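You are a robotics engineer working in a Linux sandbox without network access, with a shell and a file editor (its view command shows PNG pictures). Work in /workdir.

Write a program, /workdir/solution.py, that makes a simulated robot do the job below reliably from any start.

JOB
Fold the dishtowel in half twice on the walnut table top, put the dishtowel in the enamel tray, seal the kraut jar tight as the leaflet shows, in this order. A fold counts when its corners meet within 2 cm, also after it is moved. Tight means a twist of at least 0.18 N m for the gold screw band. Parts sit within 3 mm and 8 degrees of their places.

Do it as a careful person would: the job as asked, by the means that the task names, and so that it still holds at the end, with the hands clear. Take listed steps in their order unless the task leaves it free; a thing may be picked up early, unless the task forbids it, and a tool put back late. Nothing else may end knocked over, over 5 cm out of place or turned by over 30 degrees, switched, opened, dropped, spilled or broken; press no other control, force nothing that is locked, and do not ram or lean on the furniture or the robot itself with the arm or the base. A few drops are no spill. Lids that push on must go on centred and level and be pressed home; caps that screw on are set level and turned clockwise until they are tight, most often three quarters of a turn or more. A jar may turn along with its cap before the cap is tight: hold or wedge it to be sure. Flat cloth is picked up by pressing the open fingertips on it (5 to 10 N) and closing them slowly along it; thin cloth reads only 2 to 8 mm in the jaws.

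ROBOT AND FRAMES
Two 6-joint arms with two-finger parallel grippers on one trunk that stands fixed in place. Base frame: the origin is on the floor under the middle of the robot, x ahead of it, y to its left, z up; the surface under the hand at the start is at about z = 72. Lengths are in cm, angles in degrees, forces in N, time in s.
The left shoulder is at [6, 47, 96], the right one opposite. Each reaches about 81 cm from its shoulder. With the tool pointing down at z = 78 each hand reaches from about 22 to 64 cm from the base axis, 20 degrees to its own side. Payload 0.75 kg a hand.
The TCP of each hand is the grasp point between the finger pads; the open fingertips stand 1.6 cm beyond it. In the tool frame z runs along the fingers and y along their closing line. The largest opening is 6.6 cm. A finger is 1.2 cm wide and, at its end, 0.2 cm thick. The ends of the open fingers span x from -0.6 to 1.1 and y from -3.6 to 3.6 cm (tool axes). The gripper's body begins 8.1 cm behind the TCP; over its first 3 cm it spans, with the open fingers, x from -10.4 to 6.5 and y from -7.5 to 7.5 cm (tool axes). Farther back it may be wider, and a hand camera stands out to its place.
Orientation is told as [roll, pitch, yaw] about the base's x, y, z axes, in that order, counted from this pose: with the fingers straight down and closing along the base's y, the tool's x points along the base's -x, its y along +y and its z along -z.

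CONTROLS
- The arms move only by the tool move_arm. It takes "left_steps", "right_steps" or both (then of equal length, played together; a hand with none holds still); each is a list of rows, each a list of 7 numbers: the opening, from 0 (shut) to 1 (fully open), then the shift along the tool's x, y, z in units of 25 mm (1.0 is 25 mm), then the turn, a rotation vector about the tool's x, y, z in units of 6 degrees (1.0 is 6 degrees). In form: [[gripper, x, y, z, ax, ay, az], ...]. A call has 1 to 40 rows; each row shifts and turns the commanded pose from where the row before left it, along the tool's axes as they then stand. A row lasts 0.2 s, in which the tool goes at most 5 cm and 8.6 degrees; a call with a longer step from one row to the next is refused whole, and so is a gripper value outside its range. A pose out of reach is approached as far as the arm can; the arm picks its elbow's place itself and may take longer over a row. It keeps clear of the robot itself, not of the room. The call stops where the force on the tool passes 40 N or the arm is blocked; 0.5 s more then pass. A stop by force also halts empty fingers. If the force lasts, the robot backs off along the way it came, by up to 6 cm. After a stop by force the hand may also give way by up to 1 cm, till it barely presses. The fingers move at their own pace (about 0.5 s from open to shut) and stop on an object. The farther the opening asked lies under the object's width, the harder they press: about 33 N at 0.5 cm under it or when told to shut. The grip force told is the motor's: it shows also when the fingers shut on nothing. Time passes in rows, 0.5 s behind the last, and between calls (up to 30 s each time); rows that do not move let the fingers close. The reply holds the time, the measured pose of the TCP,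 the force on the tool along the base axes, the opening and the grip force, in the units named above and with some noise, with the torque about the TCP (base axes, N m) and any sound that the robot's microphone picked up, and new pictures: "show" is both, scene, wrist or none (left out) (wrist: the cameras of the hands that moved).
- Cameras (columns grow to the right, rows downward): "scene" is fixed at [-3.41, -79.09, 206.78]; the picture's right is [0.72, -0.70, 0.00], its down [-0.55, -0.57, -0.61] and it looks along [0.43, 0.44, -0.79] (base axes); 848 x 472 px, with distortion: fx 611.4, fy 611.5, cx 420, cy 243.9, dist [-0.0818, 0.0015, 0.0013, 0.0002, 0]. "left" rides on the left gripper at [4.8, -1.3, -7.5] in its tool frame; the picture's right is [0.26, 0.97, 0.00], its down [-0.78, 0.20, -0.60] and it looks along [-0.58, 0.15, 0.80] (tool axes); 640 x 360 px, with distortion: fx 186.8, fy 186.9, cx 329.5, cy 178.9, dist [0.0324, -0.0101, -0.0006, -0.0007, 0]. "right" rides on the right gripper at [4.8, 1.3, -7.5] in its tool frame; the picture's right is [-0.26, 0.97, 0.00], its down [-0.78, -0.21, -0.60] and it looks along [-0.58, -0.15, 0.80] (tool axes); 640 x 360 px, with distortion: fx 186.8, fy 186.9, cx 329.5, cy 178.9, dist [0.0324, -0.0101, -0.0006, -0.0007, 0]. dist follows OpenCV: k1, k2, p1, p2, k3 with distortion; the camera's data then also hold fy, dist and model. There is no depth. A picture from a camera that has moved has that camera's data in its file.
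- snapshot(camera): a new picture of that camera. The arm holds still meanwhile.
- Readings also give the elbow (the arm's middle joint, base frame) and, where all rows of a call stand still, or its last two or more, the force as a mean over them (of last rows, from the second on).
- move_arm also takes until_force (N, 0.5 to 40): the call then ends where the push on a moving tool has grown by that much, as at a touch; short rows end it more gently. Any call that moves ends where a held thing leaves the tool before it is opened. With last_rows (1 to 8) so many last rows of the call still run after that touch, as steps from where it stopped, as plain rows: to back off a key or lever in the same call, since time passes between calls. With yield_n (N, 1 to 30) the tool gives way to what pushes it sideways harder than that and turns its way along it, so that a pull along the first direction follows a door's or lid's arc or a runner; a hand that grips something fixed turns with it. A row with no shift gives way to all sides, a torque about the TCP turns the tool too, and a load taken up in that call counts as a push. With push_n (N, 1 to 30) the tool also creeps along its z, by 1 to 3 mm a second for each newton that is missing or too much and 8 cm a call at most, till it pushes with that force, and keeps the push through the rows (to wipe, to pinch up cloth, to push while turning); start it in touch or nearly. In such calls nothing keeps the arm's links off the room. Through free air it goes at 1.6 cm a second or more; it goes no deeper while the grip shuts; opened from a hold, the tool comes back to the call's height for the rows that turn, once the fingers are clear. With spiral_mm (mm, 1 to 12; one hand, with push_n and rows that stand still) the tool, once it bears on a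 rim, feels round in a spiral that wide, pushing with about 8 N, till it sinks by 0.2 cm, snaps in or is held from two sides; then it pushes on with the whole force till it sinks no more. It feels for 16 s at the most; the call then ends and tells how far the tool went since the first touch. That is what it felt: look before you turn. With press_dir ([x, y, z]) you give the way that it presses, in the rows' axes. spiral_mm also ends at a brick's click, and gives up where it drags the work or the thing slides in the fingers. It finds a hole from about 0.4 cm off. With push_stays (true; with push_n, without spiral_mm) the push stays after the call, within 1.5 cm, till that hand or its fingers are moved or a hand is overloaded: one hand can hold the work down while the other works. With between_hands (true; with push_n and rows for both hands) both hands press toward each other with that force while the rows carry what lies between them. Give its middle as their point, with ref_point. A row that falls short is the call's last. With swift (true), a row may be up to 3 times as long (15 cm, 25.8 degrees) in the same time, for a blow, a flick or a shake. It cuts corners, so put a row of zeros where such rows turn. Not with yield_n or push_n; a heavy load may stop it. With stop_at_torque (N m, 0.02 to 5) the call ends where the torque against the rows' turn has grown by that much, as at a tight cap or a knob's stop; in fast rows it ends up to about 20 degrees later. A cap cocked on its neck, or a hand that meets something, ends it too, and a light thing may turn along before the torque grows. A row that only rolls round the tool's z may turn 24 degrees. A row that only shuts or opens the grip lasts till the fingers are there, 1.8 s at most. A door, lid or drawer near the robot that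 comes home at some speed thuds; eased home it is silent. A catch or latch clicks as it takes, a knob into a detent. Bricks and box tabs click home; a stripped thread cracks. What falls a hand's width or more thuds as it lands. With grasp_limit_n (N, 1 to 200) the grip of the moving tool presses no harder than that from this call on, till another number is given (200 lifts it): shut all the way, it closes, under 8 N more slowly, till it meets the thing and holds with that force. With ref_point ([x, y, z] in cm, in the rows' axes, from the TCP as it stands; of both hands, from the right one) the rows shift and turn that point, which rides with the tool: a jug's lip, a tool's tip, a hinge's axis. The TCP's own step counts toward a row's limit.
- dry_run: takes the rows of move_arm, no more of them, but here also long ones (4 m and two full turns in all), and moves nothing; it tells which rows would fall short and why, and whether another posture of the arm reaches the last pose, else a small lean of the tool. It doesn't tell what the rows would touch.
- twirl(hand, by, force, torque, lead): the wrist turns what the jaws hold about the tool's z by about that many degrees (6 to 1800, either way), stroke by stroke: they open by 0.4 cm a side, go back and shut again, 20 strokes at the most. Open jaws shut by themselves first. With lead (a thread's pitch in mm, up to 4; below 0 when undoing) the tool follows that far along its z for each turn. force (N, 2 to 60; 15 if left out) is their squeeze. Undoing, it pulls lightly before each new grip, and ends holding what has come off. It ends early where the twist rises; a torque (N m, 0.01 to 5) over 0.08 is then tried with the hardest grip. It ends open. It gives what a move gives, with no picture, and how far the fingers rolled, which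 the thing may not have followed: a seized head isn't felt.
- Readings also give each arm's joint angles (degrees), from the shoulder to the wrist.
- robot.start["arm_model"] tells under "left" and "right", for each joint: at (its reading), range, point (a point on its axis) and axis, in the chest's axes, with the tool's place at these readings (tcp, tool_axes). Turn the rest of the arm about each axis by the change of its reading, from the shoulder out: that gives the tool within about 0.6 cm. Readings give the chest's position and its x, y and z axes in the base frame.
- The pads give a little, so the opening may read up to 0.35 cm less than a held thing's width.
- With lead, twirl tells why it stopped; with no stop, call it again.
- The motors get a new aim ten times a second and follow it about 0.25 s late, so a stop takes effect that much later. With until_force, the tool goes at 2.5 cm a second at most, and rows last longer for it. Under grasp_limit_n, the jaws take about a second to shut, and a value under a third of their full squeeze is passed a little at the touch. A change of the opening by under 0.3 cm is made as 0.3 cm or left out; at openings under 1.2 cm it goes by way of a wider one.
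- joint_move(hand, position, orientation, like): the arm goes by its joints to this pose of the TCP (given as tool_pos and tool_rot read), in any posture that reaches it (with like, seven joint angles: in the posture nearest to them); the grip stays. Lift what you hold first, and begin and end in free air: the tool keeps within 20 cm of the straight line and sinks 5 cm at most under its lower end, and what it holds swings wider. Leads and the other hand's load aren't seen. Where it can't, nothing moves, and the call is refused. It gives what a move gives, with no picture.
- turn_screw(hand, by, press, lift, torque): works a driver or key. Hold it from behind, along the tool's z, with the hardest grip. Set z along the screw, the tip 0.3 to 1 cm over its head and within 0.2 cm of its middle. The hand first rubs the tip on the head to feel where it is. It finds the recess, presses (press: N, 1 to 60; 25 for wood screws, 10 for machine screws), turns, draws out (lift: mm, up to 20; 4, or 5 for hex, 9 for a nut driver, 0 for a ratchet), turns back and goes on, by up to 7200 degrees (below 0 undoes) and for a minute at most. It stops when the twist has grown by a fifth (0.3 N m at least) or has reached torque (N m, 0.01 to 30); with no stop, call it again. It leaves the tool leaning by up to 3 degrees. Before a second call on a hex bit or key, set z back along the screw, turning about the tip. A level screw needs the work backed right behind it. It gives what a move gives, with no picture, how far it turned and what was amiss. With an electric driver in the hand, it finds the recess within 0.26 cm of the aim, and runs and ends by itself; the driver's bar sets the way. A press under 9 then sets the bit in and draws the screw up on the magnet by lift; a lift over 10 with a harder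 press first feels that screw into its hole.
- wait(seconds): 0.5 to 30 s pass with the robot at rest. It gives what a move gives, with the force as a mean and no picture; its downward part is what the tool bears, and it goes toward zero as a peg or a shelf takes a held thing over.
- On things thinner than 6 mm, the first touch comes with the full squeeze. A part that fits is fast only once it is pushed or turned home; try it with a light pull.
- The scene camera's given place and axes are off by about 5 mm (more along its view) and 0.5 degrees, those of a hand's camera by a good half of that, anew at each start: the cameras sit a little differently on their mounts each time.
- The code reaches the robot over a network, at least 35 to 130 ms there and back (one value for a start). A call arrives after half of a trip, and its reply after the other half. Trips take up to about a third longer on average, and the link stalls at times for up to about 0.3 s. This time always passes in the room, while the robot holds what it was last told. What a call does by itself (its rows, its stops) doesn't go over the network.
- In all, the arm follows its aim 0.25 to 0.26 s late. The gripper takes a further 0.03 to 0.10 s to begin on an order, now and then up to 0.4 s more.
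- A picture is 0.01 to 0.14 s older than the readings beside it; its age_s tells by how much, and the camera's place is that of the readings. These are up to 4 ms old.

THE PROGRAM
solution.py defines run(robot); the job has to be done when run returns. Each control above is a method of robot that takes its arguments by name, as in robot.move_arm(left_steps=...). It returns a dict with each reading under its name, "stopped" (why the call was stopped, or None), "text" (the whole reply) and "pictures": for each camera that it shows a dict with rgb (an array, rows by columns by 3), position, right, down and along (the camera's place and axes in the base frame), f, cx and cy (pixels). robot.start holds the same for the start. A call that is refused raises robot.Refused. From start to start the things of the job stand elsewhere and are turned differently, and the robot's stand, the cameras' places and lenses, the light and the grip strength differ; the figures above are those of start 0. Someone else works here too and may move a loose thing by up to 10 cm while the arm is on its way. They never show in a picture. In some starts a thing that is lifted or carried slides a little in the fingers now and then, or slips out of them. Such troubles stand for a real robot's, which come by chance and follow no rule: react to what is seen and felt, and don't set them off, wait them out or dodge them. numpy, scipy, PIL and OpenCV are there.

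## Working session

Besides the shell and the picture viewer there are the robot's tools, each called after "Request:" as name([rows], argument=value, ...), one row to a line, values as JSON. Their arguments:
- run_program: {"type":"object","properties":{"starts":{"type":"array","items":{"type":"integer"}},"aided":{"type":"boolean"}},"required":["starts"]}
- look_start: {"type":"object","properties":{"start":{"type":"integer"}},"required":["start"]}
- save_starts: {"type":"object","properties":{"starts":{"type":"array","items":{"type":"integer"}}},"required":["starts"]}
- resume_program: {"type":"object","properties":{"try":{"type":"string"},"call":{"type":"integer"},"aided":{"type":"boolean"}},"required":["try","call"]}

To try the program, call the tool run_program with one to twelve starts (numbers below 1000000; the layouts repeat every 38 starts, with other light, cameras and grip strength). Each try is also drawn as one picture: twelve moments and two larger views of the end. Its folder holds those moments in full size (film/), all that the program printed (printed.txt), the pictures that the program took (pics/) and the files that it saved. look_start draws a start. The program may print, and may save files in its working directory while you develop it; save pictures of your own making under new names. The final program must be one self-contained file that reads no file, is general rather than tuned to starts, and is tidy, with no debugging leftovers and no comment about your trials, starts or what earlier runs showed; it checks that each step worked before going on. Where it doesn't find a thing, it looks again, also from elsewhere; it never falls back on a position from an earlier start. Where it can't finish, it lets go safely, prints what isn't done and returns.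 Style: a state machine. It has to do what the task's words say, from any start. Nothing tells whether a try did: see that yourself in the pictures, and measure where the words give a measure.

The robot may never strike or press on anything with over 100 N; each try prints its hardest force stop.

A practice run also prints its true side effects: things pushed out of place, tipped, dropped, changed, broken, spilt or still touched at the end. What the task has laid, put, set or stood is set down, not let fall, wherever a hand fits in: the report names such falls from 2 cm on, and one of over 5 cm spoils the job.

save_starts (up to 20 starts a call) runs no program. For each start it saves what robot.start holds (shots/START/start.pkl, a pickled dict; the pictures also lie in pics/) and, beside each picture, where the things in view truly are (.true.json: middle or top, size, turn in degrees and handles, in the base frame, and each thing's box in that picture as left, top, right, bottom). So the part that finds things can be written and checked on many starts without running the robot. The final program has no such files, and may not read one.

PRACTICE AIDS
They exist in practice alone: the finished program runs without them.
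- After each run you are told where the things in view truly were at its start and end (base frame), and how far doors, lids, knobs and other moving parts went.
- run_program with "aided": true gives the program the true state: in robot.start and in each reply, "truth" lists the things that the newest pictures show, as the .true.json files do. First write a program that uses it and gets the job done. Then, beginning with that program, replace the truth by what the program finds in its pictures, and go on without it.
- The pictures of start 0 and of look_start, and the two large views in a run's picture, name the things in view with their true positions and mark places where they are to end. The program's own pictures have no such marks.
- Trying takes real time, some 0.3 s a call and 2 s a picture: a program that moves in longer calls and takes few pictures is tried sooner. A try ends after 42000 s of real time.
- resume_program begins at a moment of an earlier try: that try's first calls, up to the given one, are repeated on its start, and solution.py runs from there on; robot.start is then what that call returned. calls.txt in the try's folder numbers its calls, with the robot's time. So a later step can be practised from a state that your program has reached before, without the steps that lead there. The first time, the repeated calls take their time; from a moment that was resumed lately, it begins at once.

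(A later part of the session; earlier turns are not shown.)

```bash
cd /workdir; ls; wc -l src/*.py dev/z2.py dev/p1.py dev/harness.py; cat mk.sh; cat src/a_base.py
```

```text
dev
mk.sh
ov.py
ov.txt
ov2.py
pics
runs
shots
solution.py
src
start0
v
   314 src/a_base.py
   270 src/b_view.py
   110 src/c_rig.py
   212 src/d_body.py
   152 src/e_scene.py
   280 src/f_hand.py
   279 src/g_seal.py
   489 src/h_towel.py
   232 src/i_job.py
    56 dev/z2.py
     1 dev/p1.py
    57 dev/harness.py
  2452 total
#!/bin/sh
# usage: mk.sh DEVFILE...
cd /workdir; (cat src/[a-y]_*.py; cat dev/harness.py; for f in "$@"; do cat dev/$f.py; done) > solution.py; python -c "import solution"
"""Fold a dishtowel twice, lay it in the tray, and seal the kraut jar with its airlock lid.

Lengths are in cm and angles in degrees. A pose is a pair (position, axes as columns).
"""
import collections
import contextlib
import functools
import itertools

import cv2
import numpy as np
from scipy import ndimage, optimize, sparse

X, Y, UP = np.eye(3)
TABLE = 72.0
FINGER = 1.6        # from the TCP to the fingertips
JAWS = 6.6          # largest opening
JOINTS = [0, 1, 3, 4, 5, 6]
POINTING_DOWN = np.diag([-1.0, 1.0, -1.0])
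FINGER_SECTIONS = np.array([        # corners of a finger's cross sections, from its inner face
    [[-half, 0, z], [half, 0, z], [half, thick, z], [-half, thick, z]]
    for z, half, thick in ((1.6, 0.62, 0.25), (0, 0.9, 0.8), (-2.8, 1.5, 2.2), (-3.8, 2.2, 4.0), (-8, 2.4, 4.3))])


class Trouble(Exception):
    """A step did not work."""


# ---------------------------------------------------------------- geometry

def norm(v):
    return np.linalg.norm(v, axis=-1)


def unit(v):
    v = np.asarray(v, float)
    return v / np.maximum(norm(v), 1e-12)[..., None]


def turn(vector):
    """Rotation matrix of a rotation vector."""
    return cv2.Rodrigues(np.radians(np.asarray(vector, float)))[0]


def turn_of(matrix):
    """Rotation vector of a rotation matrix."""
    half = (matrix - matrix.T)[[2, 0, 1], [1, 2, 0]] / 2
    cosine = (np.trace(matrix) - 1) / 2
    if cosine < -0.99:
        return np.degrees(cv2.Rodrigues(np.ascontiguousarray(matrix))[0].ravel())
    return unit(half) * np.degrees(np.arctan2(norm(half), cosine))


def angle(a, b):
    return np.degrees(np.arccos(np.clip(np.sum(unit(a) * unit(b), -1), -1, 1)))


def swing(a, b):
    """The smallest rotation that takes direction a to direction b."""
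    return turn(unit(np.cross(a, b) + 1e-9 * Y) * angle(a, b))


def bearing(v):
    return np.degrees(np.arctan2(v[1], v[0]))


def toward(heading):
    return turn(UP * heading) @ X


def wrap(degrees, period=360):
    return (degrees + period / 2) % period - period / 2


def at_height(point, z):
    return np.array([point[0], point[1], z], float)


def tool_axes(heading, tilt=0.0, roll=0.0):
    """Fingers down with the camera behind them, then tipped forward along the heading."""
    return turn(UP * heading) @ turn(-Y * tilt) @ turn(X * roll) @ POINTING_DOWN


def grid(low, high, step, z):
    """Points over a rectangle of the plane at height z, x along the rows and y along the columns."""
    xs, ys = (np.arange(low[k], high[k], step) for k in (0, 1))
    return np.stack(np.meshgrid(xs, ys, [z], indexing="ij"), -1)[:, :, 0]


def box_distance(beyond):
    """Signed distance from a box, given how far points lie beyond its faces."""
    return norm(np.maximum(beyond, 0)) + np.minimum(beyond.max(-1), 0)


def raised(pose, height):
    return pose[0] + UP * height, pose[1]


def cross_matrix(v):
    return np.cross(np.eye(3), v[..., None, :])


# ---------------------------------------------------------------- arms

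class Arm:
    """Kinematics of one arm, with its calibration and an estimate of its joints' friction.

    A joint moves only once its command leads it by more than its friction holds. The lead
    needed is the middle of that dead band plus or minus its half width; both are tracked.
    """

    STIFFNESS = np.array([300.0, 300, 300, 60, 60, 60])     # N cm per degree
    HALF_BAND = np.array([0.16, 0.0, 0.45, 0.18, 0.25, 0.16])
    FINE_GAIN = np.array([4.0, 22, 6, 2, 2.5, 1.5])         # lead per degree still to go

    def __init__(self, name, reading):
        self.name = name
        model = reading["arm_model"][name]
        chest = np.round(reading["chest position"], 1)
        self.home = np.array(model["at"])[JOINTS]
        self.limits = np.array(model["range"])[JOINTS]
        self.pivots = np.array(model["point"])[JOINTS] + chest
        self.hinges = unit(np.array(model["axis"])[JOINTS])
        self.tool = np.array(model["tcp"]) + chest, turn(turn_of(np.array(model["tool_axes"]).T))
        self.shoulder = self.pivots[1]
        self.hand = np.sign(self.hinges[0, 2])          # the arms are mirror images
        self.wrist_length = norm(self.tool[0] - self.pivots[4])
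        self.span = norm(self.pivots[2] - self.shoulder) + norm(self.pivots[4] - self.pivots[2])
        self.offsets, self.sag, self.white = np.zeros(6), np.zeros(6), np.ones(3)
        self.band = np.zeros((6, 2))
        self.band_doubt = np.tile(np.diag([0.5, 0.04]) ** 2, (6, 1, 1))
        self.read(reading)
        self.opening = self.width
        self.forget_command()
        camera = reading["pictures"][name]
        position, axes = self.command
        self.mount = (axes.T @ (camera["position"] - position), axes.T @ camera_axes(camera))

    def forward(self, q):
        """Tool pose and Jacobian (per degree) for joint angles q."""
        axes, shift, hinges, pivots = np.eye(3), np.zeros(3), [], []
        for hinge, pivot, change in zip(self.hinges, self.pivots, q - self.home):
            hinges.append(axes @ hinge)
            pivots.append(axes @ pivot + shift)
            step = turn(hinge * change)
            shift = shift + axes @ (pivot - step @ pivot)
            axes = axes @ step
        position, hinges = axes @ self.tool[0] + shift, np.array(hinges)
        levers = np.radians(np.cross(hinges, position - np.array(pivots)))
        return position, axes @ self.tool[1], np.vstack([levers.T, hinges.T])

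    def inverse(self, position, axes, q):
        for _ in range(60):
            p, r, jacobian = self.forward(q)
            error = np.r_[position - p, turn_of(axes @ r.T)]
            if np.abs(error).max() < 1e-3:
                break
            step = np.linalg.solve(jacobian.T @ jacobian + 1e-5 * np.eye(6), jacobian.T @ error)
            q = q + step * min(1, 15 / np.abs(step).max())
        return q

    def levers(self, q):
        """Lever of the hand's weight about each joint."""
        _, axes, jacobian = self.forward(q)
        return -np.degrees(jacobian[2]) + np.cross(jacobian[3:].T, 11 * axes[:, 2])[:, 2]

    def true_pose(self, q):
        return self.forward(q + self.offsets + self.sag * self.levers(q))[:2]

    def joints_for(self, position, axes, near=None):
        """Joint readings at which the tool truly has this pose."""
        if near is None:
            near = np.array([0.0, 15, 90, 0, 70, 0])
            near[0] = self.hand * bearing(position - self.wrist_length * axes[:, 2] - self.shoulder)
            upright = swing(axes[:, 2], -UP) @ axes
            near[5] = wrap(near[0] - self.hand * bearing(-upright[:, 0]))
        q = self.inverse(position, axes, near + self.offsets) - self.offsets
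        return q - self.sag * self.levers(q)

    def stretch(self, position, axes):
        """How much the arm lacks of being straight."""
        return self.span - norm(position - self.wrist_length * axes[:, 2] - self.shoulder)

    def reaches(self, position, axes, spare=2.5):
        if self.stretch(position, axes) < spare:
            return False
        q = self.joints_for(position, axes)
        return bool(np.all((q > self.limits[:, 0] + 2) & (q < self.limits[:, 1] - 2)) and abs(q[3]) < 110 and q[4] > 18
                    and norm(self.true_pose(q)[0] - position) < 0.1)

    @property
    def pose(self):
        return self.true_pose(self.q)

    def camera_pose(self, q):
        position, axes = self.true_pose(q)
        return position + axes @ self.mount[0], axes @ self.mount[1]

    def read(self, reading):
        """Take the joint angles, refined by the tool's pose, whose position has finer digits."""
        roll, pitch, yaw = reading[self.name + "_tool_rot"]
        q = np.array(reading[self.name + "_joint angles"])[JOINTS]
        position, axes, jacobian = self.forward(q)
        error = np.r_[reading[self.name + "_tool_pos"] - position, turn_of(tool_axes(yaw, -pitch, roll) @ axes.T)]
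        weighted = jacobian.T * [25, 25, 25, 1, 1, 1]
        self.q = q + np.linalg.solve(weighted @ jacobian + np.eye(6), weighted @ error)
        self.width = reading[self.name + "_gripper_width"]
        self.force = np.array(reading.get(self.name + "_mean force", reading[self.name + "_wrist_force"]))
        self.torque = np.array(reading[self.name + "_wrist_torque"])

    def forget_command(self):
        """The robot has made the measured pose its commanded one."""
        self.aim = self.q.copy()
        self.command = self.forward(self.aim)[:2]
        self.goal, self.push = self.pose, np.zeros(3)
        self.band[:, 0] = 0
        self.band_doubt[:, 0, :] = self.band_doubt[:, :, 0] = 0
        self.band_doubt[:, 0, 0] = 0.3 ** 2

    def dead_band(self, q):
        load = max(self.levers(q)[1], 10)
        middle = self.band[:, 0] + [0, 0.4 - 0.026 * load, 0.05, 0, -0.05, 0]
        half = self.band[:, 1] + self.HALF_BAND + [0, 0.026 * load, 0, 0, 0, 0]
        return middle, np.maximum(half, 0.03)

    def learn_friction(self, before):
        """Kalman update of the dead bands after a move through free air."""
        middle, half = self.dead_band(self.q)
        travel = min(norm(self.q - before), 40)
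        self.band_doubt += np.diag([0.04 + 0.008 * travel, 0.001 * travel]) ** 2
        for j in np.flatnonzero(np.abs(self.stroke) > 0.25):
            row = np.array([1, np.sign(self.stroke[j])])
            surprise = self.farthest[j] - self.q[j] - row[1] * half[j] - middle[j]
            gain = self.band_doubt[j] @ row / (row @ self.band_doubt[j] @ row + 0.08 ** 2)
            self.band[j] += gain * surprise
            self.band_doubt[j] -= np.outer(gain, row @ self.band_doubt[j])
        self.band[:, 0] += 0.5 * (np.abs(self.stroke) <= 0.25) * np.clip(self.wanted - self.q, -0.15, 0.15)

    def error(self):
        """How far the fingers are from their goal."""
        (p0, r0), (p1, r1) = self.pose, self.goal
        return norm(p1 - p0) + 2 * np.radians(norm(turn_of(r0.T @ r1)))

    def split_turn(self, pose):
        """The turn from the goal to a pose, as a swing and a spin that the wrist's range allows."""
        whole, spin = self.goal[1].T @ pose[1], 0.0
        if norm(turn_of(whole)) > (45 if abs(self.q[5]) < 125 else 8):
            spin = self.hand * (self.joints_for(*pose)[5] - self.joints_for(*self.goal)[5])
        return turn_of(whole @ turn(-UP * spin)), spin

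    def turn_to(self, pose):
        rest, spin = self.split_turn(pose)
        return norm(rest + UP * spin)

    def path(self, pose, count):
        """Poses on the straight way from the goal to a pose, which becomes the goal."""
        (p0, r0), (p1, r1) = self.goal, pose
        rest, spin = self.split_turn(pose)
        self.goal = np.array(p1, float), r1
        return [(p0 + (p1 - p0) * t, r0 @ turn(rest * t) @ turn(UP * spin * t))
                for t in np.arange(1, count + 1) / count]

    def row_toward(self, aim, opening):
        """The longest allowed row toward these joint angles."""
        self.aim = aim
        position, axes, _ = self.forward(aim)
        shift = self.command[1].T @ (position - self.command[0])
        spin = turn_of(self.command[1].T @ axes)
        share = 1 / max(1, norm(shift) / 4.9, norm(spin) / 8.5)
        self.arrived = share == 1
        self.command = self.command[0] + self.command[1] @ shift * share, self.command[1] @ turn(spin * share)
        return [float(np.clip(opening / JAWS, 0, 1)), *(shift * share / 2.5).tolist(), *(spin * share / 6).tolist()]

    def rows(self, poses, openings, pushes):
        """Rows that lead each joint by its friction, and by what makes the tool push as asked."""
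        rows, q = [], self.q
        self.wanted, self.stroke = self.q, np.zeros(6)
        for pose, opening, push in zip(poses, openings, pushes):
            q = self.joints_for(*pose, q)
            step = q - self.wanted
            self.stroke = np.where(step * self.stroke < -1e-4, 0, self.stroke) + step
            self.wanted = q
            middle, half = self.dead_band(q)
            lead = middle + half * np.tanh(self.FINE_GAIN * self.stroke / half)
            lead += np.degrees(self.forward(q)[2][:3].T @ push) / self.STIFFNESS
            rows.append(self.row_toward(q + lead, opening))
        while not self.arrived:
            rows.append(self.row_toward(self.aim, self.opening))
        self.farthest = self.aim
        return rows

    def stirring_rows(self, point, shift, radius, phase):
        """Rows that shift a point of the tool and swing it out and back in a level spiral.

        The motion comes mostly from the wrist, so that the big joints keep pressing down.
        """
        position, _, jacobian = self.forward(self.q)
        ease = np.array([0.3, 0, 0.1, 1, 1, 0])
        motion = jacobian[:3] + np.radians(np.cross(jacobian[3:].T, point - position)).T
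        joints = ease[:, None] * np.linalg.pinv(motion * ease)
        centre = self.aim + joints @ shift
        offsets = [radius * np.sin(np.pi * step / 18) ** 0.6 * toward(phase + 55 * step) for step in range(1, 18)]
        return [self.row_toward(centre + joints @ offset, self.opening) for offset in offsets + [np.zeros(3)]]

    def rolling_rows(self, degrees, pace):
        """Rows that turn the last joint alone, clockwise as seen from behind the hand."""
        count, spin = int(np.ceil(abs(degrees) / pace)), turn(UP * degrees)
        self.command, self.goal = (self.command[0], self.command[1] @ spin), (self.goal[0], self.goal[1] @ spin)
        self.aim = self.inverse(*self.command, self.aim + np.eye(6)[5] * self.hand * degrees)
        return [[float(self.opening / JAWS), 0, 0, 0, 0, 0, float(degrees / count / 6)]] * count

    def resting_row(self):
        """A row that takes the lead off the joints, which would else creep on."""
        return self.row_toward(self.wanted + self.dead_band(self.wanted)[0], self.opening)
```

```bash
cd /workdir; cat src/f_hand.py
```

```text
# ---------------------------------------------------------------- handling the round things

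GRIPS = {       # radius, the stretch of the body's height that the fingertips may take, and the force
    "jar": (2.55, 10.2, 11.2, 200), "weight": (0.475, 0.95, 2.0, 20), "gasket": (2.55, 0.13, 0.4, 14),
    "lid": (1.19, 1.1, 2.0, 20), "band": (2.88, 0.5, 1.5, 200), "bung": (1.1, 1.15, 1.6, 12),
    "chamber": (1.6, 2.0, 3.6, 16), "bell": (0.95, 2.2, 2.7, 10), "cap": (1.9, 0.4, 1.2, 14),
}
OVERVIEW = ((33, 18), (31, 36), (35, 53), (52, 53), (66, 47), (49, 35), (64, 28), (50, 16))
FARTHER = ((50, -4), (34, -4))


def grip_opening(name):
    return min(2 * GRIPS[name][0] + 1.4, JAWS)


def nominal_load(name, slant):
    """A body in the frame of a tool that grips it at this angle to its axis."""
    _, low, high, _ = GRIPS[name]
    axis = UP @ tool_axes(0, slant)
    height = (low + high) / 2 + ((high - low) / 2 - 0.62 * abs(axis[0])) * axis[2]
    beyond = (UP - axis * axis[2]) * 0.55 / max(abs(axis[0]), 0.5)
    return Body(name, FINGER * UP - beyond - axis * height, axis)


def bringing(load, target, axes):
    """The tool pose, turned as little as can be from these axes, that has its load at a target."""
    axes = swing(axes @ load.axis, target.axis) @ axes
    return target.foot - axes @ load.foot, axes


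class Handler:
    """Moves the hands among the things, and the round things with the left hand."""

    def __init__(self, rig, scene):
        self.rig, self.scene, self.arm = rig, scene, rig.left
        self.load = None        # the body in the left hand, in the tool's frame

    def load_of(self, arm):
        return self.load if arm is self.arm else None

    def plan_for(self, arm):
        self.scene.mind_hand(next(other for other in self.rig.arms if other is not arm).goal)

    def hopping(self, way, margins, openings, load):
        """The poses of a way, raised where they would have less room than the margins."""
        lifts, steps = np.zeros(len(way)), np.arange(len(way))
        for k in steps:
            while lifts[k] < 20:
                lack = margins[k] - min(self.scene.room(raised(way[k], lifts[k]), width, load=load) for width in openings)
                if lack <= 0:
                    break
                lifts[k] += max(lack, 0.5)
        lifts = np.max(lifts - 2.0 * np.maximum(np.abs(steps - steps[:, None]) - 1, 0), 1)
        return [raised(step, lift) for step, lift in zip(way, lifts)]

    def travel(self, arm, pose, opening=None, look=False):
        """Take a hand to a pose, over whatever is in the way."""
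        self.plan_for(arm)
        start, opening = arm.goal, arm.opening if opening is None else opening
        load = self.load_of(arm)
        count = int(max(norm(pose[0] - start[0]) / 2.7, arm.turn_to(pose) / 6.4)) + 1
        way, arm.goal = [start] + arm.path(pose, count), start
        margins = [min(1.5, *(norm(p[:2] - end[:2]) / 2 + norm(turn_of(axes.T @ r)) / 12 - 0.3 for end, axes in (start, pose)))
                   for p, r in way]
        way = self.hopping(way, margins, [arm.width] if load else [arm.width, opening], load)
        for position, axes in way[1:-1]:
            position -= unit(at_height(position - arm.shoulder, 0)) * max(0, 3 - arm.stretch(position, axes))
        way = way[int(way[0][0][2] == start[0][2]):] + [pose] * int(way[-1][0][2] > pose[0][2] + 0.01)
        plans = {arm: [(*step, opening) for step in way]}
        return self.rig.move_and_look(plans, speed=20)[0] if look else self.rig.move(plans, speed=20, still=1)

    def park(self, arm):
        side = np.sign(arm.shoulder[1])
        self.travel(arm, (np.array([33, 30 * side, 95.0]), tool_axes(-45 * side, 10)), None if self.load_of(arm) else JAWS)

    def viewpoint(self, arm, spot, distance, steep, heading):
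        """A pose that sees a spot, as near as can be to this angle from the vertical and this heading."""
        self.plan_for(arm)
        sight = unit((1.8, 0, FINGER) - arm.mount[0])
        options = itertools.product(range(-180, 180, 15), range(-45, 46, 15), (0, 4, 8))
        for spin, lean, more in sorted(options, key=lambda o: abs(o[0]) / 4 + abs(o[1]) + 4 * o[2]):
            axes = tool_axes(heading + spin, steep + lean - angle(sight, UP))
            pose = spot - axes @ (arm.mount[0] + sight * (distance + more)), axes
            if arm.stretch(*pose) > 4 and self.scene.room(pose, JAWS, load=self.load_of(arm)) > 1.5 and arm.reaches(*pose):
                return pose
        raise Trouble("there is no way to look at " + str(spot.round()))

    def look_at(self, arm, *sight):
        return self.travel(arm, self.viewpoint(arm, *sight), None if self.load_of(arm) else JAWS, look=True)

    def overview(self, spots=OVERVIEW):
        return [self.look_at(self.arm, np.array([x, y, TABLE]), 27, 5, 100 if x > 45 and y > 5 else 60 * (y > 5)) for x, y in spots]

    def inspect(self, name):
        """Look at a body from close by, and search for it if it is not where it was."""
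        for attempt in range(2):
            last = self.scene.bodies.get(name)
            for distance, span in ((16, 2), (25, 14)) * bool(last):
                heading = bearing(last.middle - self.arm.shoulder)
                views = [self.look_at(self.arm, last.middle, distance, 22, heading + spin) for spin in (60, -15)]
                if self.scene.search(name, views, (last.middle - span - 6, last.middle + span + 6), SURE):
                    return self.scene.bodies[name]
            self.scene.bodies.pop(name, None)
            if attempt or not self.scene.search(name, self.overview(OVERVIEW + FARTHER), WHOLE_AREA):
                raise Trouble(f"the {name} is not to be found")

    def strain(self, load, pose):
        """By how much the arm is too straight: there its friction reads as a force that stops it."""
        return max(0, (11 if load.name == "jar" else 5.5) - self.arm.stretch(*pose))

    def best_pose(self, load, target, heading, without=(), least_room=0.0):
        """A roomy and reachable tool pose that has a load at a target, near a heading; or None."""
        self.plan_for(self.arm)
        frame = turn(UP * bearing(target.axis)) @ turn(Y * target.lean)
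        opening, options = grip_opening(load.name), []
        for spin in range(0, 360, 12):
            pose = bringing(load, target, frame @ tool_axes(spin) @ swing(load.axis, -UP))
            if angle(pose[1][:, 2], -UP) < 62 and abs(pose[1][2, 1]) < 0.3 and self.arm.stretch(*pose) > 2.5:
                room = min(self.scene.room(raised(pose, lift), opening, (load.name, *without)) for lift in (0, 4))
                cost = abs(wrap(bearing(np.cross(pose[1][:, 1], UP)) - heading)) / 90 - 3 * min(room, 0.6)
                cost += self.strain(load, pose) / 4
                options += [(cost, pose)] * bool(room > least_room)
        return next((pose for _, pose in sorted(options, key=lambda option: option[0])
                     if self.arm.reaches(*pose) and self.arm.reaches(*raised(pose, 4))), None)

    def grasps(self, body, limit=180, without=("peg",), least_room=0.0):
        """Ways to pick a body up, as pairs of the load that it makes and the tool's pose; the best first."""
        found = []
        for slant in sorted({*range(-180, 181, 10), *range(-45, 46, 10)}):
            if abs(slant) <= limit and abs(abs(slant) - body.lean) <= 50:
                load = nominal_load(body.name, slant)
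                if pose := self.best_pose(load, body, bearing(body.middle - self.arm.shoulder) + 30, without, least_room):
                    found.append((abs(slant) + 7 * self.strain(load, pose), load, pose))
        return [grasp[1:] for grasp in sorted(found, key=lambda grasp: grasp[0])]

    def pick(self, load, pose):
        """Pick a body up and hold it just clear of where it was."""
        rig, arm, name = self.rig, self.arm, load.name
        body, (radius, _, _, force) = self.scene.bodies[name], GRIPS[name]
        hover = body.hull()[:, 2].max() + 1.2 - (pose[0] + FINGER * pose[1][:, 2])[2]
        view = self.travel(arm, raised(pose, hover), grip_opening(name), look=True)
        others, slack = self.scene.others(), (1, 1, 0.08) + ((1, 1, 5) if 12 < body.lean < 168 else (0.1, 0.1, 0.1))
        body = body.aligned([view], others, 0.8).fitted([view], others, slack)
        log('low look', describe(body)) #DEV
        if body.merit < SURE - 0.3 * (name == "jar"):
            raise Trouble(f"the {name} is no longer there")
        pose = bringing(load, body, pose[1])
        rig.move({arm: [raised(pose, hover - 0.6)]}, speed=6, still=1)
        rig.settle([arm], 0.15, 2)
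        rig.move({arm: [pose]}, speed=5, still=1)
        rig.settle([arm], 0.08, 3)
        load = body.seen_from(arm.pose)
        log('at grasp', round(arm.error(), 2), load.foot, arm.force) #DEV
        rig.grip([arm], 0, 0, grasp_limit_n=force)
        log('gripped', arm.width) #DEV
        if not radius < arm.width < 2 * radius + 0.3:
            self.release(name)
            raise Trouble(f"the {name} is not in the fingers")
        self.load = load.moved(-Y * load.middle[1])
        del self.scene.bodies[name]

    def holds(self):
        return self.arm.width > GRIPS[self.load.name][0]

    def held(self):
        return self.load.carried(self.arm.pose)

    def measure_load(self, views, base=()):
        """Fit the load to the views; it may have slid in the fingers."""
        name, frame, others = self.load.name, self.arm.pose[1], self.scene.others()
        fit = self.held().fitted(views, others, (0.1, 0.1, 0.1, 0.5, 1.5, 0.5), (3, 2, 2, 1.5, 1.5), frame)
        if fit.merit < 0.75:
            guesses = [self.held().moved(0, turn(frame[:, 1] * lean)).aligned(views, others, 1.0, frame[:, [0, 2, 1]])
                       for lean in (0, -8, 8, -18, 18)]
            slid = max(guesses, key=lambda guess: guess.merit).fitted(views, others, (0.5, 0.1, 0.5, 1, 8, 1), frame=frame)
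            fit = slid if slid.merit > fit.merit + 0.06 else fit
        self.load = fit.seen_from(self.arm.pose)
        log('load', self.load.foot, self.load.axis, 'merit', round(fit.merit, 2), 'w', self.arm.width, describe(fit)) #DEV
        if not self.holds():
            raise Trouble(f"the {name} has slipped out")

    def release(self, name, gap=1.2):
        """Open the fingers and draw the hand up."""
        opening = min(max(self.arm.width, 2 * GRIPS[name][0]) + gap, JAWS)
        if self.load:
            self.scene.bodies[name], self.load = self.held(), None
        self.rig.grip([self.arm], opening, opening)
        self.rig.move({self.arm: [raised(self.arm.pose, 1.0)]}, speed=4, free=False)
        self.rig.move({self.arm: [raised(self.arm.goal, 3.5)]}, speed=8, still=1)

    def free_spots(self, body, avoid):
        """Places on the table within easy reach and away from a point, the best first."""
        spots = grid((self.scene.near_edge + 5, 12), (58, 46), 2.0, TABLE + 0.5).reshape(-1, 3)
        gaps, reach = self.scene.gaps(spots, (body.name,)), norm((spots - self.arm.shoulder)[:, :2])
        cost = 0.05 * norm(spots - body.middle) + np.maximum(7 - gaps, 0) + 0.3 * np.maximum(np.abs(reach - 42) - 7, 0)
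        cost += 0.6 * np.maximum(16 - norm(spots - avoid), 0)
        return spots[np.argsort(cost)[:9:3]]

    def relay(self, body, avoid):
        """Put a body down at a handier place away from a point, as upright as can be had."""
        grasps, spots = self.grasps(body) or self.grasps(body, least_room=-0.5), self.free_spots(body, avoid)
        leans = (0, 90) if body.lean < 120 else (90, 100)
        for lean, (load, pose), spot, spin in itertools.product(leans, grasps, spots, (0, 180, 90, -90)):
            heading = bearing(spot - self.arm.shoulder)
            target = Body(body.name, spot, turn(np.cross(UP, toward(heading + spin)) * lean) @ UP).resting(TABLE)
            if (lean or not spin) and abs(angle(load.axis, -UP) - lean) < 50 and (down := self.best_pose(load, target, heading)):
                self.pick(load, pose)
                return self.put_down(target, down[1])
        raise Trouble(f"there is no way to move the {body.name}")

    def lift(self):
        self.measure_load(self.rig.move_and_look({self.arm: [raised(self.arm.goal, 1.8)]}, speed=5))

    def put_down(self, target, axes):
        self.lift()
        self.measure_load([self.travel(self.arm, raised(bringing(self.load, target, axes), 1.5), look=True)])
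        pose = bringing(self.load, target, axes)
        self.rig.move({self.arm: [raised(pose, 0.3)]}, speed=5, still=1)
        self.rig.settle([self.arm], 0.1, 2)
        self.rig.move({self.arm: [(*raised(pose, -0.1), None, -UP)]}, speed=3, free=False, still=1)
        self.release(target.name)

    def set_aside(self):
        """Put down what is in the left hand, or give it up if it has slipped out."""
        if not self.load:
            return
        body = self.held()
        if self.holds() and body.name != "jar":
            return self.put_down(Body(body.name, self.free_spots(body, body.foot)[0], body.axis).resting(TABLE), self.arm.goal[1])
        if self.holds():
            self.rig.move({self.arm: [raised(self.arm.pose, TABLE - body.bottom())]}, speed=2, free=False, still=2, may_stop=True)
        self.release(body.name)
        self.scene.bodies[body.name] = body.resting(TABLE)

    def jar_route(self):
        """Points along a way among the things to a place where both hands can work at the jar."""
        jar = self.scene.bodies["jar"]
        points = grid((self.scene.near_edge + 6, -8), (78, 50), 1.0, TABLE + 1.2)
        index, points = np.arange(points[..., 0].size).reshape(points.shape[:2]), points.reshape(-1, 3)
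        gaps = self.scene.gaps(points, ("jar",)) - jar.radius
        reach = norm((points - self.arm.shoulder)[:, :2])
        toll = np.interp(gaps, (0.3, 0.7, 2), (40, 6, 1)) + np.interp(reach, (58, 70, 74), (0, 2, 200))
        a, b = np.hstack([[index[:-1, 1:-1].ravel(), np.roll(index, (-i, -j), (0, 1))[:-1, 1:-1].ravel()]
                          for i, j in ((0, 1), (1, 0), (1, 1), (1, -1))])
        graph = sparse.csr_matrix(((toll[a] + toll[b]) / 2 * norm(points[a] - points[b]), (a, b)), (len(points),) * 2)
        way, previous = sparse.csgraph.dijkstra(graph, False, norm(points - jar.foot).argmin(), True)
        cost = (0.03 * way + np.maximum(reach - 49, 0) ** 2 / 4 + np.maximum(8 - gaps, 0) ** 2 / 3 + 0.3 * np.maximum(points[:, 0] - 46, 0)
                + 0.5 * np.maximum(norm((points - self.rig.right.shoulder)[:, :2]) - 72, 0))
        route = [cost.argmin()]
        while previous[route[0]] >= 0:
            route.insert(0, previous[route[0]])
        return ndimage.uniform_filter1d(np.vstack([jar.foot, points[route]]), 3, 0, mode="nearest")

    def move_jar(self):
        rig, arm, jar = self.rig, self.arm, self.inspect("jar")
        route = self.jar_route()
        for name in PARTS:
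            if name in self.scene.bodies and norm((self.scene.bodies[name].middle - route[-1])[:2]) < 11 and name != "gasket":
                self.relay(self.inspect(name), route[-1])
        route = self.jar_route()
        log('route', route[0], route[-1], len(route)) #DEV
        for load, pose in self.grasps(jar, 50):
            way = [bringing(load, Body("jar", at_height(point, jar.foot[2])), pose[1]) for point in route[::-2][::-1]]
            if all(arm.reaches(*raised(step, 4)) and self.scene.room(step, JAWS, ("jar",)) > 0.5 for step in way):
                break
        else:
            raise Trouble("there is no way to move the jar")
        self.pick(load, pose)
        down = at_height(way[-1][0], arm.goal[0][2]), arm.goal[1]
        way = [(at_height(position, down[0][2] + 0.7), down[1]) for position, _ in [arm.goal] + way]
        way = [(*step, None, 6 * UP) for step in self.hopping(way, [0.4] * len(way), [arm.width], self.load)]
        log('jar lifts', max(w[0][2] for w in way) - down[0][2]) #DEV
        rig.move({arm: way[:1]}, speed=3, free=False, still=1)
        log('jar up', arm.pose[0] - arm.goal[0]) #DEV
        rig.move({arm: way[1:]}, speed=9, free=False, still=1)
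        log('jar there', arm.pose[0] - arm.goal[0], arm.width, arm.force) #DEV
        rig.move({arm: [(*down, None, -UP)]}, speed=2, free=False, still=2)
        self.release("jar")
```

```bash
cd /workdir; cat src/g_seal.py
```

```text
# ---------------------------------------------------------------- sealing the jar

SEATS = {       # what a part goes on, the height over that one's foot where it enters, how far it is led in, where it ends
    "weight": ("jar", 11.5, 2.3, 9.2), "gasket": ("jar", 11.5, 0, 11.2), "lid": ("jar", 11.5, 0, 11.15),
    "band": ("lid", 0.9, 1.0, -0.75), "bung": ("lid", 2.0, 1.0, 1.0), "chamber": ("bung", 1.9, 1.5, 0.35),
    "bell": ("chamber", 5.1, 2.1, 2.3), "cap": ("chamber", 5.1, 0.6, 4.3),
}
TIGHT = 0.24        # N m, with a margin over what the leaflet asks for


class Sealer:
    """Fits the parts to the jar with the left hand, while the right hand's camera watches from the side."""

    def __init__(self, handler):
        self.handler, self.rig, self.scene, self.arm = handler, handler.rig, handler.scene, handler.arm
        self.stack = ["jar"]                # the jar and what is fitted to it
        self.side_shift = np.zeros(3)       # by how much the two arms disagree at the jar
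        self.axes = None                    # of the tool that holds the part over the jar
        self.turned, self.idle_twist = 0, None

    @property
    def part(self):
        return PARTS[len(self.stack) - 1]

    def landmarks(self):
        return [self.scene.bodies[name] for name in self.stack if name not in ("weight", "bell")]

    def occluders(self):
        return self.scene.others() + ([self.handler.held()] if self.handler.load else [])

    def shift_stack(self, shift):
        for name in {*self.stack, *PARTS[len(self.stack) - 1:][:1]} & set(self.scene.bodies):
            if name in self.stack or self.scene.bodies[name].foot[2] > TABLE + 8:
                self.scene.bodies[name] = self.scene.bodies[name].moved(shift)

    def target(self, height):
        return Body(self.part, self.scene.bodies[SEATS[self.part][0]].at(height))

    def height(self):
        return self.handler.held().foot[2] - self.target(0).foot[2]

    def holding(self, height):
        return bringing(self.handler.load, self.target(height), self.arm.goal[1])

    def upright(self, point, spin):
        """The pose of a vertical tool with its fingertips at a point."""
        return point + UP * FINGER, tool_axes(bearing(point - self.arm.shoulder) + spin)

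    def take_post(self, distance):
        right, spot = self.rig.right, self.scene.bodies["jar"].at(13)
        pose = self.handler.viewpoint(right, spot, distance, 76, bearing(spot - right.shoulder) + 25)
        if norm(pose[0] - right.goal[0]) > 2:
            self.handler.travel(right, pose, JAWS)

    def look_down(self):
        """Two views from opposite sides, in which the camera's own errors cancel."""
        jar, load = self.scene.bodies["jar"], self.handler.load
        top = max(body.at(body.height)[2] for body in self.scene.others() if norm((body.foot - jar.foot)[:2]) < 3)
        pose = self.upright(at_height(jar.foot, top + 3.4 + (load.foot[2] - FINGER if load else 0)), 60)
        views = [self.handler.travel(self.arm, pose, None if load else JAWS, look=True)]
        self.rig.roll(self.arm, 180)
        views.append(self.rig.look(self.arm))
        self.rig.roll(self.arm, -180)
        for view in views * bool(load):
            view.mask(load.carried(view.tool).hull())
        return views

    def locate(self):
        """Find out exactly where the jar and what is on it stand. Returns the views."""
        for _ in range(3):
            before, views = self.scene.bodies["jar"], self.look_down()
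            for span in (3.2, 0.6, 0.15):
                shift, merit = best_shift(self.landmarks(), views, self.scene.others(), span)
                self.shift_stack(shift)
            jar = self.scene.bodies["jar"]
            log('locate', jar.foot - before.foot, round(merit, 2), describe(jar)) #DEV
            if merit < 0.3:
                try:
                    before = self.handler.inspect("jar")
                finally:
                    found, self.scene.bodies["jar"] = self.scene.bodies.get("jar", jar), jar
                    self.shift_stack(at_height(found.foot - jar.foot, 0))
            elif norm(jar.foot - before.foot) < 1.0:
                for body in self.landmarks()[-2:]:
                    lean = 3 if body.name == "chamber" else 0.1
                    self.scene.bodies[body.name] = body.fitted(views, self.scene.others(), (0.2, 0.2, 0.03, lean, lean, 0.1), (2, 2, 1.5))
                return views
        raise Trouble("the jar does not keep its place")

    def side_view(self):
        """The right hand's view, made to agree with the left hand on where the jar is."""
        self.take_post(25)
        side = self.rig.look(self.rig.right)
        side.eye = side.eye + self.side_shift
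        side.mask_finger(self.arm.pose, self.arm.width, np.sign((side.eye - self.arm.pose[0]) @ self.arm.pose[1][:, 1]))
        for span in (0.6, 0.12):
            shift, merit = best_shift(self.landmarks(), [side], self.occluders(), span, side.axes)
            side.eye, self.side_shift = side.eye - shift, self.side_shift - shift
        log('side', self.side_shift, round(merit, 2)) #DEV
        return side

    def fetch(self):
        handler, name = self.handler, self.part
        self.take_post(36)
        for _ in range(3):
            body = self.scene.bodies.get(name)
            on_jar = body and body.foot[2] > TABLE + 8
            body = body if on_jar else handler.inspect(name)
            log('inspected', describe(body)) #DEV
            limit = {"weight": 0, "band": 0, "gasket": 40, "chamber": 60}.get(name, 60 if body.lean > 30 else 20)
            heading = bearing(self.target(0).foot - self.arm.shoulder) + (155 if name == "band" else 40)
            for load, pose in handler.grasps(body, limit, self.stack if on_jar else ("peg",) * (name == "gasket")):
                if over := handler.best_pose(load, self.target(SEATS[name][1]), heading, self.stack):
                    self.axes = over[1]
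                    handler.pick(load, pose)
                    handler.lift()
                    return self.bring()
            handler.relay(body, self.scene.bodies["jar"].foot)
        raise Trouble(f"the {name} cannot be taken as it lies")

    def bring(self):
        self.handler.travel(self.arm, bringing(self.handler.load, self.target(SEATS[self.part][1] + 1.6), self.axes))

    def back_off(self):
        lift = np.clip(SEATS[self.part][1] + 1.6 - self.height(), 0.5, 4)
        self.rig.move({self.arm: [raised(self.arm.pose, lift)]}, speed=4, free=False)

    def lose(self):
        """Give up the part, which has slipped out. Returns whether it may have dropped onto the jar."""
        over = norm((self.handler.held().foot - self.target(0).foot)[:2]) < 1.5
        self.handler.set_aside()
        if over:
            self.scene.bodies[self.part] = self.target(SEATS[self.part][3])
        return over

    def line_up(self, afresh):
        """Hold the part just over its place, having made sure that the jar is still there."""
        rig, arm, handler, entry = self.rig, self.arm, self.handler, SEATS[self.part][1]
        for _ in range(2):
            if afresh:
                self.locate()
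                self.bring()
            self.take_post(25)
            above = rig.move_and_look({arm: [self.holding(entry + 0.8)]}, speed=4)[0]
            shift, merit = best_shift(self.landmarks(), [above], self.occluders(), 1.2)
            before, side = self.side_shift, self.side_view()
            log('still there', shift, round(merit, 2), self.side_shift - before) #DEV
            keep(self, [above, side], self.scene.bodies[SEATS[self.part][0]]) #DEV
            if afresh or (norm(shift) < 0.45 and merit > 0.15 and norm(self.side_shift - before) < 0.3):
                break
            afresh = True
        handler.measure_load([above, side])
        rig.move({arm: [self.holding(entry + 0.25)]}, speed=3, still=1)
        rig.settle([arm], 0.05, 4)

    def insert(self):
        """Lower the part onto its place and stir it about until it sinks in."""
        rig, arm, handler = self.rig, self.arm, self.handler
        _, entry, depth, _ = SEATS[self.part]
        st = lambda tag: log(tag, handler.held().foot - self.target(entry).foot, arm.force, true_offset(self.part)) #DEV
        st('over') #DEV
        pose = self.holding(entry - min(depth, 0.25))
        rig.move({arm: [pose, (*pose, None, -UP * 1.5 * bool(depth))]}, speed=2, free=False, still=2)
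        st('down') #DEV
        if not depth:
            return
        for k, radius in enumerate(np.linspace(0.25, 0.7, 7)):
            if self.height() < entry - 0.2:
                break
            foot = handler.held().foot
            rig.play({arm: arm.stirring_rows(foot, 0.7 * at_height(self.target(0).foot - foot, 0), radius, 137 * k)})
            st(f'stir {radius:.2f}') #DEV
        if self.height() < entry - 0.2:
            pose = at_height(arm.pose[0], self.holding(entry - depth)[0][2]), arm.goal[1]
            rig.move({arm: [pose, (*pose, None, -UP * (1.5 if self.part in ("weight", "bell") else 4))]}, speed=2, free=False, still=2)
            st('sunk') #DEV
        if self.height() > entry - max(0.3, depth - 0.45):
            raise Trouble(f"the {self.part} does not go in")

    def let_go(self):
        """Release the part, which is then taken to lie in its place."""
        off = at_height(self.handler.held().foot - self.target(0).foot, 0)
        self.rig.move({self.arm: [(self.arm.pose[0], self.arm.goal[1])]}, speed=2, free=False, still=1)
        self.handler.release(self.part, 0.6 if self.part == "weight" else 1.2)
        if self.part == "band":
            self.shift_stack(off)
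        self.scene.bodies[self.part] = self.target(SEATS[self.part][3])
        log('let go', true_offset(self.part)) #DEV

    def twist(self, degrees, pace, push):
        """Turn the band while pressing the jar to the table. Returns the twist beyond that of running free."""
        rig, arm = self.rig, self.arm
        rig.move({arm: [(arm.pose[0] - 0.2 * UP, arm.goal[1], None, -UP * push)]}, speed=2, free=False, still=1, may_stop=True)
        before, height = arm.q[5], arm.pose[0][2]
        rig.roll(arm, degrees, pace, stop_at_torque=TIGHT + 0.1)
        self.turned += abs(arm.q[5] - before)
        if self.idle_twist is None:
            self.idle_twist = np.clip(arm.torque[2], 0.05, 0.2)
        log('twist', degrees, push, round(arm.q[5]), round(arm.pose[0][2] - height, 2), round(self.height(), 2), arm.torque, arm.force, TAP.T['gold screw band']['yaw'], TAP.T['kraut jar']['yaw'], true_offset('band')) #DEV
        if self.height() < -1.55 or arm.width < 5:
            raise Trouble("the fingers have slid on the band")
        return TIGHT if rig.stopped and "torque" in rig.stopped else arm.torque[2] - self.idle_twist

    def screw(self):
        """One stroke of screwing the band on. Returns whether it is tight."""
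        rig, arm, handler = self.rig, self.arm, self.handler
        if not handler.load:
            band = self.scene.bodies["band"]
            self.scene.bodies["band"] = band = band.moved(UP * max(0.6 - self.turned / 850, 0))
            rig.roll(arm, min(arm.q[5] - 155, -1))
            handler.pick(nominal_load("band", 0), self.upright(band.at(0.5), 155))
            self.shift_stack(at_height(handler.held().foot - self.target(0).foot, 0))
        tight = False
        while arm.q[5] > -140 and not tight:
            if self.twist(min(arm.q[5] + 160, 60 if self.turned > 300 else 110), 15, 6) > 0.09 or self.turned > 620:
                for push in (12, 15, 18):
                    if tight := arm.q[5] > -150 and self.twist(15, 4, push) >= TIGHT:
                        break
        self.let_go()
        return tight and self.turned > 240

    def centre(self):
        """Squeeze the part together with the neck, which is just as wide, so that it drops into place."""
        rig, arm, jar = self.rig, self.arm, self.scene.bodies["jar"]
        rig.move({arm: [(*self.upright(jar.at(14.5), 60), JAWS)]}, still=1)
        for spin in (60, 0, -60):
            rig.move({arm: [self.upright(jar.at(10.4), spin)]}, speed=10, still=1)
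            rig.grip([arm], 0, 0, grasp_limit_n=14)
            rig.grip([arm], JAWS)
        rig.move({arm: [raised(arm.goal, 4)]}, speed=10)
        log('centred', true_offset(self.part)) #DEV

    def press_home(self, body, most):
        """Push a part in with the fingertips on its top. Returns whether it was heard to snap."""
        rig, arm = self.rig, self.arm
        pose, heard = self.upright(body.at(body.height), 60), False
        rig.move({arm: [(*raised(pose, 3), 1.0 * (body.name != "chamber")), raised(pose, 1.2)]}, speed=8, still=1)
        rig.settle([arm], 0.08, 3)
        for push in range(2, most + 1, 4):
            reply = rig.move({arm: [(*pose, None, -UP * push)]}, speed=3, free=False, still=2, may_stop=True)
            log('push', push, arm.pose[0] - pose[0], arm.force, true_offset(self.part)) #DEV
            if (heard := "heard" in reply) or rig.stopped or arm.force[2] > 34:
                break
        rig.move({arm: [(arm.pose[0], pose[1]), raised(pose, 3)]}, speed=6, free=False)
        return heard

    def examine(self):
        """The part as it is seen to lie on the jar, and how far that is from its place."""
        views = self.locate() + [self.side_view()]
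        keep(self, views[1:], self.scene.bodies[SEATS[self.part][0]]) #DEV
        others, place = self.scene.others(), self.target(SEATS[self.part][3])
        body = place.aligned(views[:2], others, 1.0).aligned(views, others, 0.6, np.eye(3)[:, [2, 0, 1]])
        body = body.fitted(views, others, (0.2, 0.2, 0.2, 3, 3, 3))
        log('examined', body.middle - place.middle, describe(body), true_offset(self.part)) #DEV
        return body, body.middle - place.middle

    def finish(self):
        """Check that the part is in its place, and help it there if it is not."""
        name, home = self.part, self.part != "cap"
        for _ in range(3):
            body, off = self.examine()
            if name != "weight" and body.merit < 0.25:
                del self.scene.bodies[name]
                raise Trouble(f"the {name} is not on the jar")
            placed = name == "weight" or (norm(off[:2]) < (0.4 if name == "bell" else 0.25) and abs(off[2]) < 0.35 and body.lean < 7)
            if placed and home:
                if name != "weight":
                    self.scene.bodies[name] = body if name == "chamber" else Body(name, at_height(body.foot, body.foot[2] - off[2]))
                return self.stack.append(name)
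            self.scene.bodies[name] = body
            if name in ("gasket", "lid"):
                self.centre()
            elif name in ("bung", "chamber", "cap") and norm(off[:2]) < 0.5 and body.lean < 15:
                home = self.press_home(body, 26 if name == "cap" else 6) or home or self.arm.force[2] > 30
            else:
                break
        raise Trouble(f"the {name} does not sit right")
```

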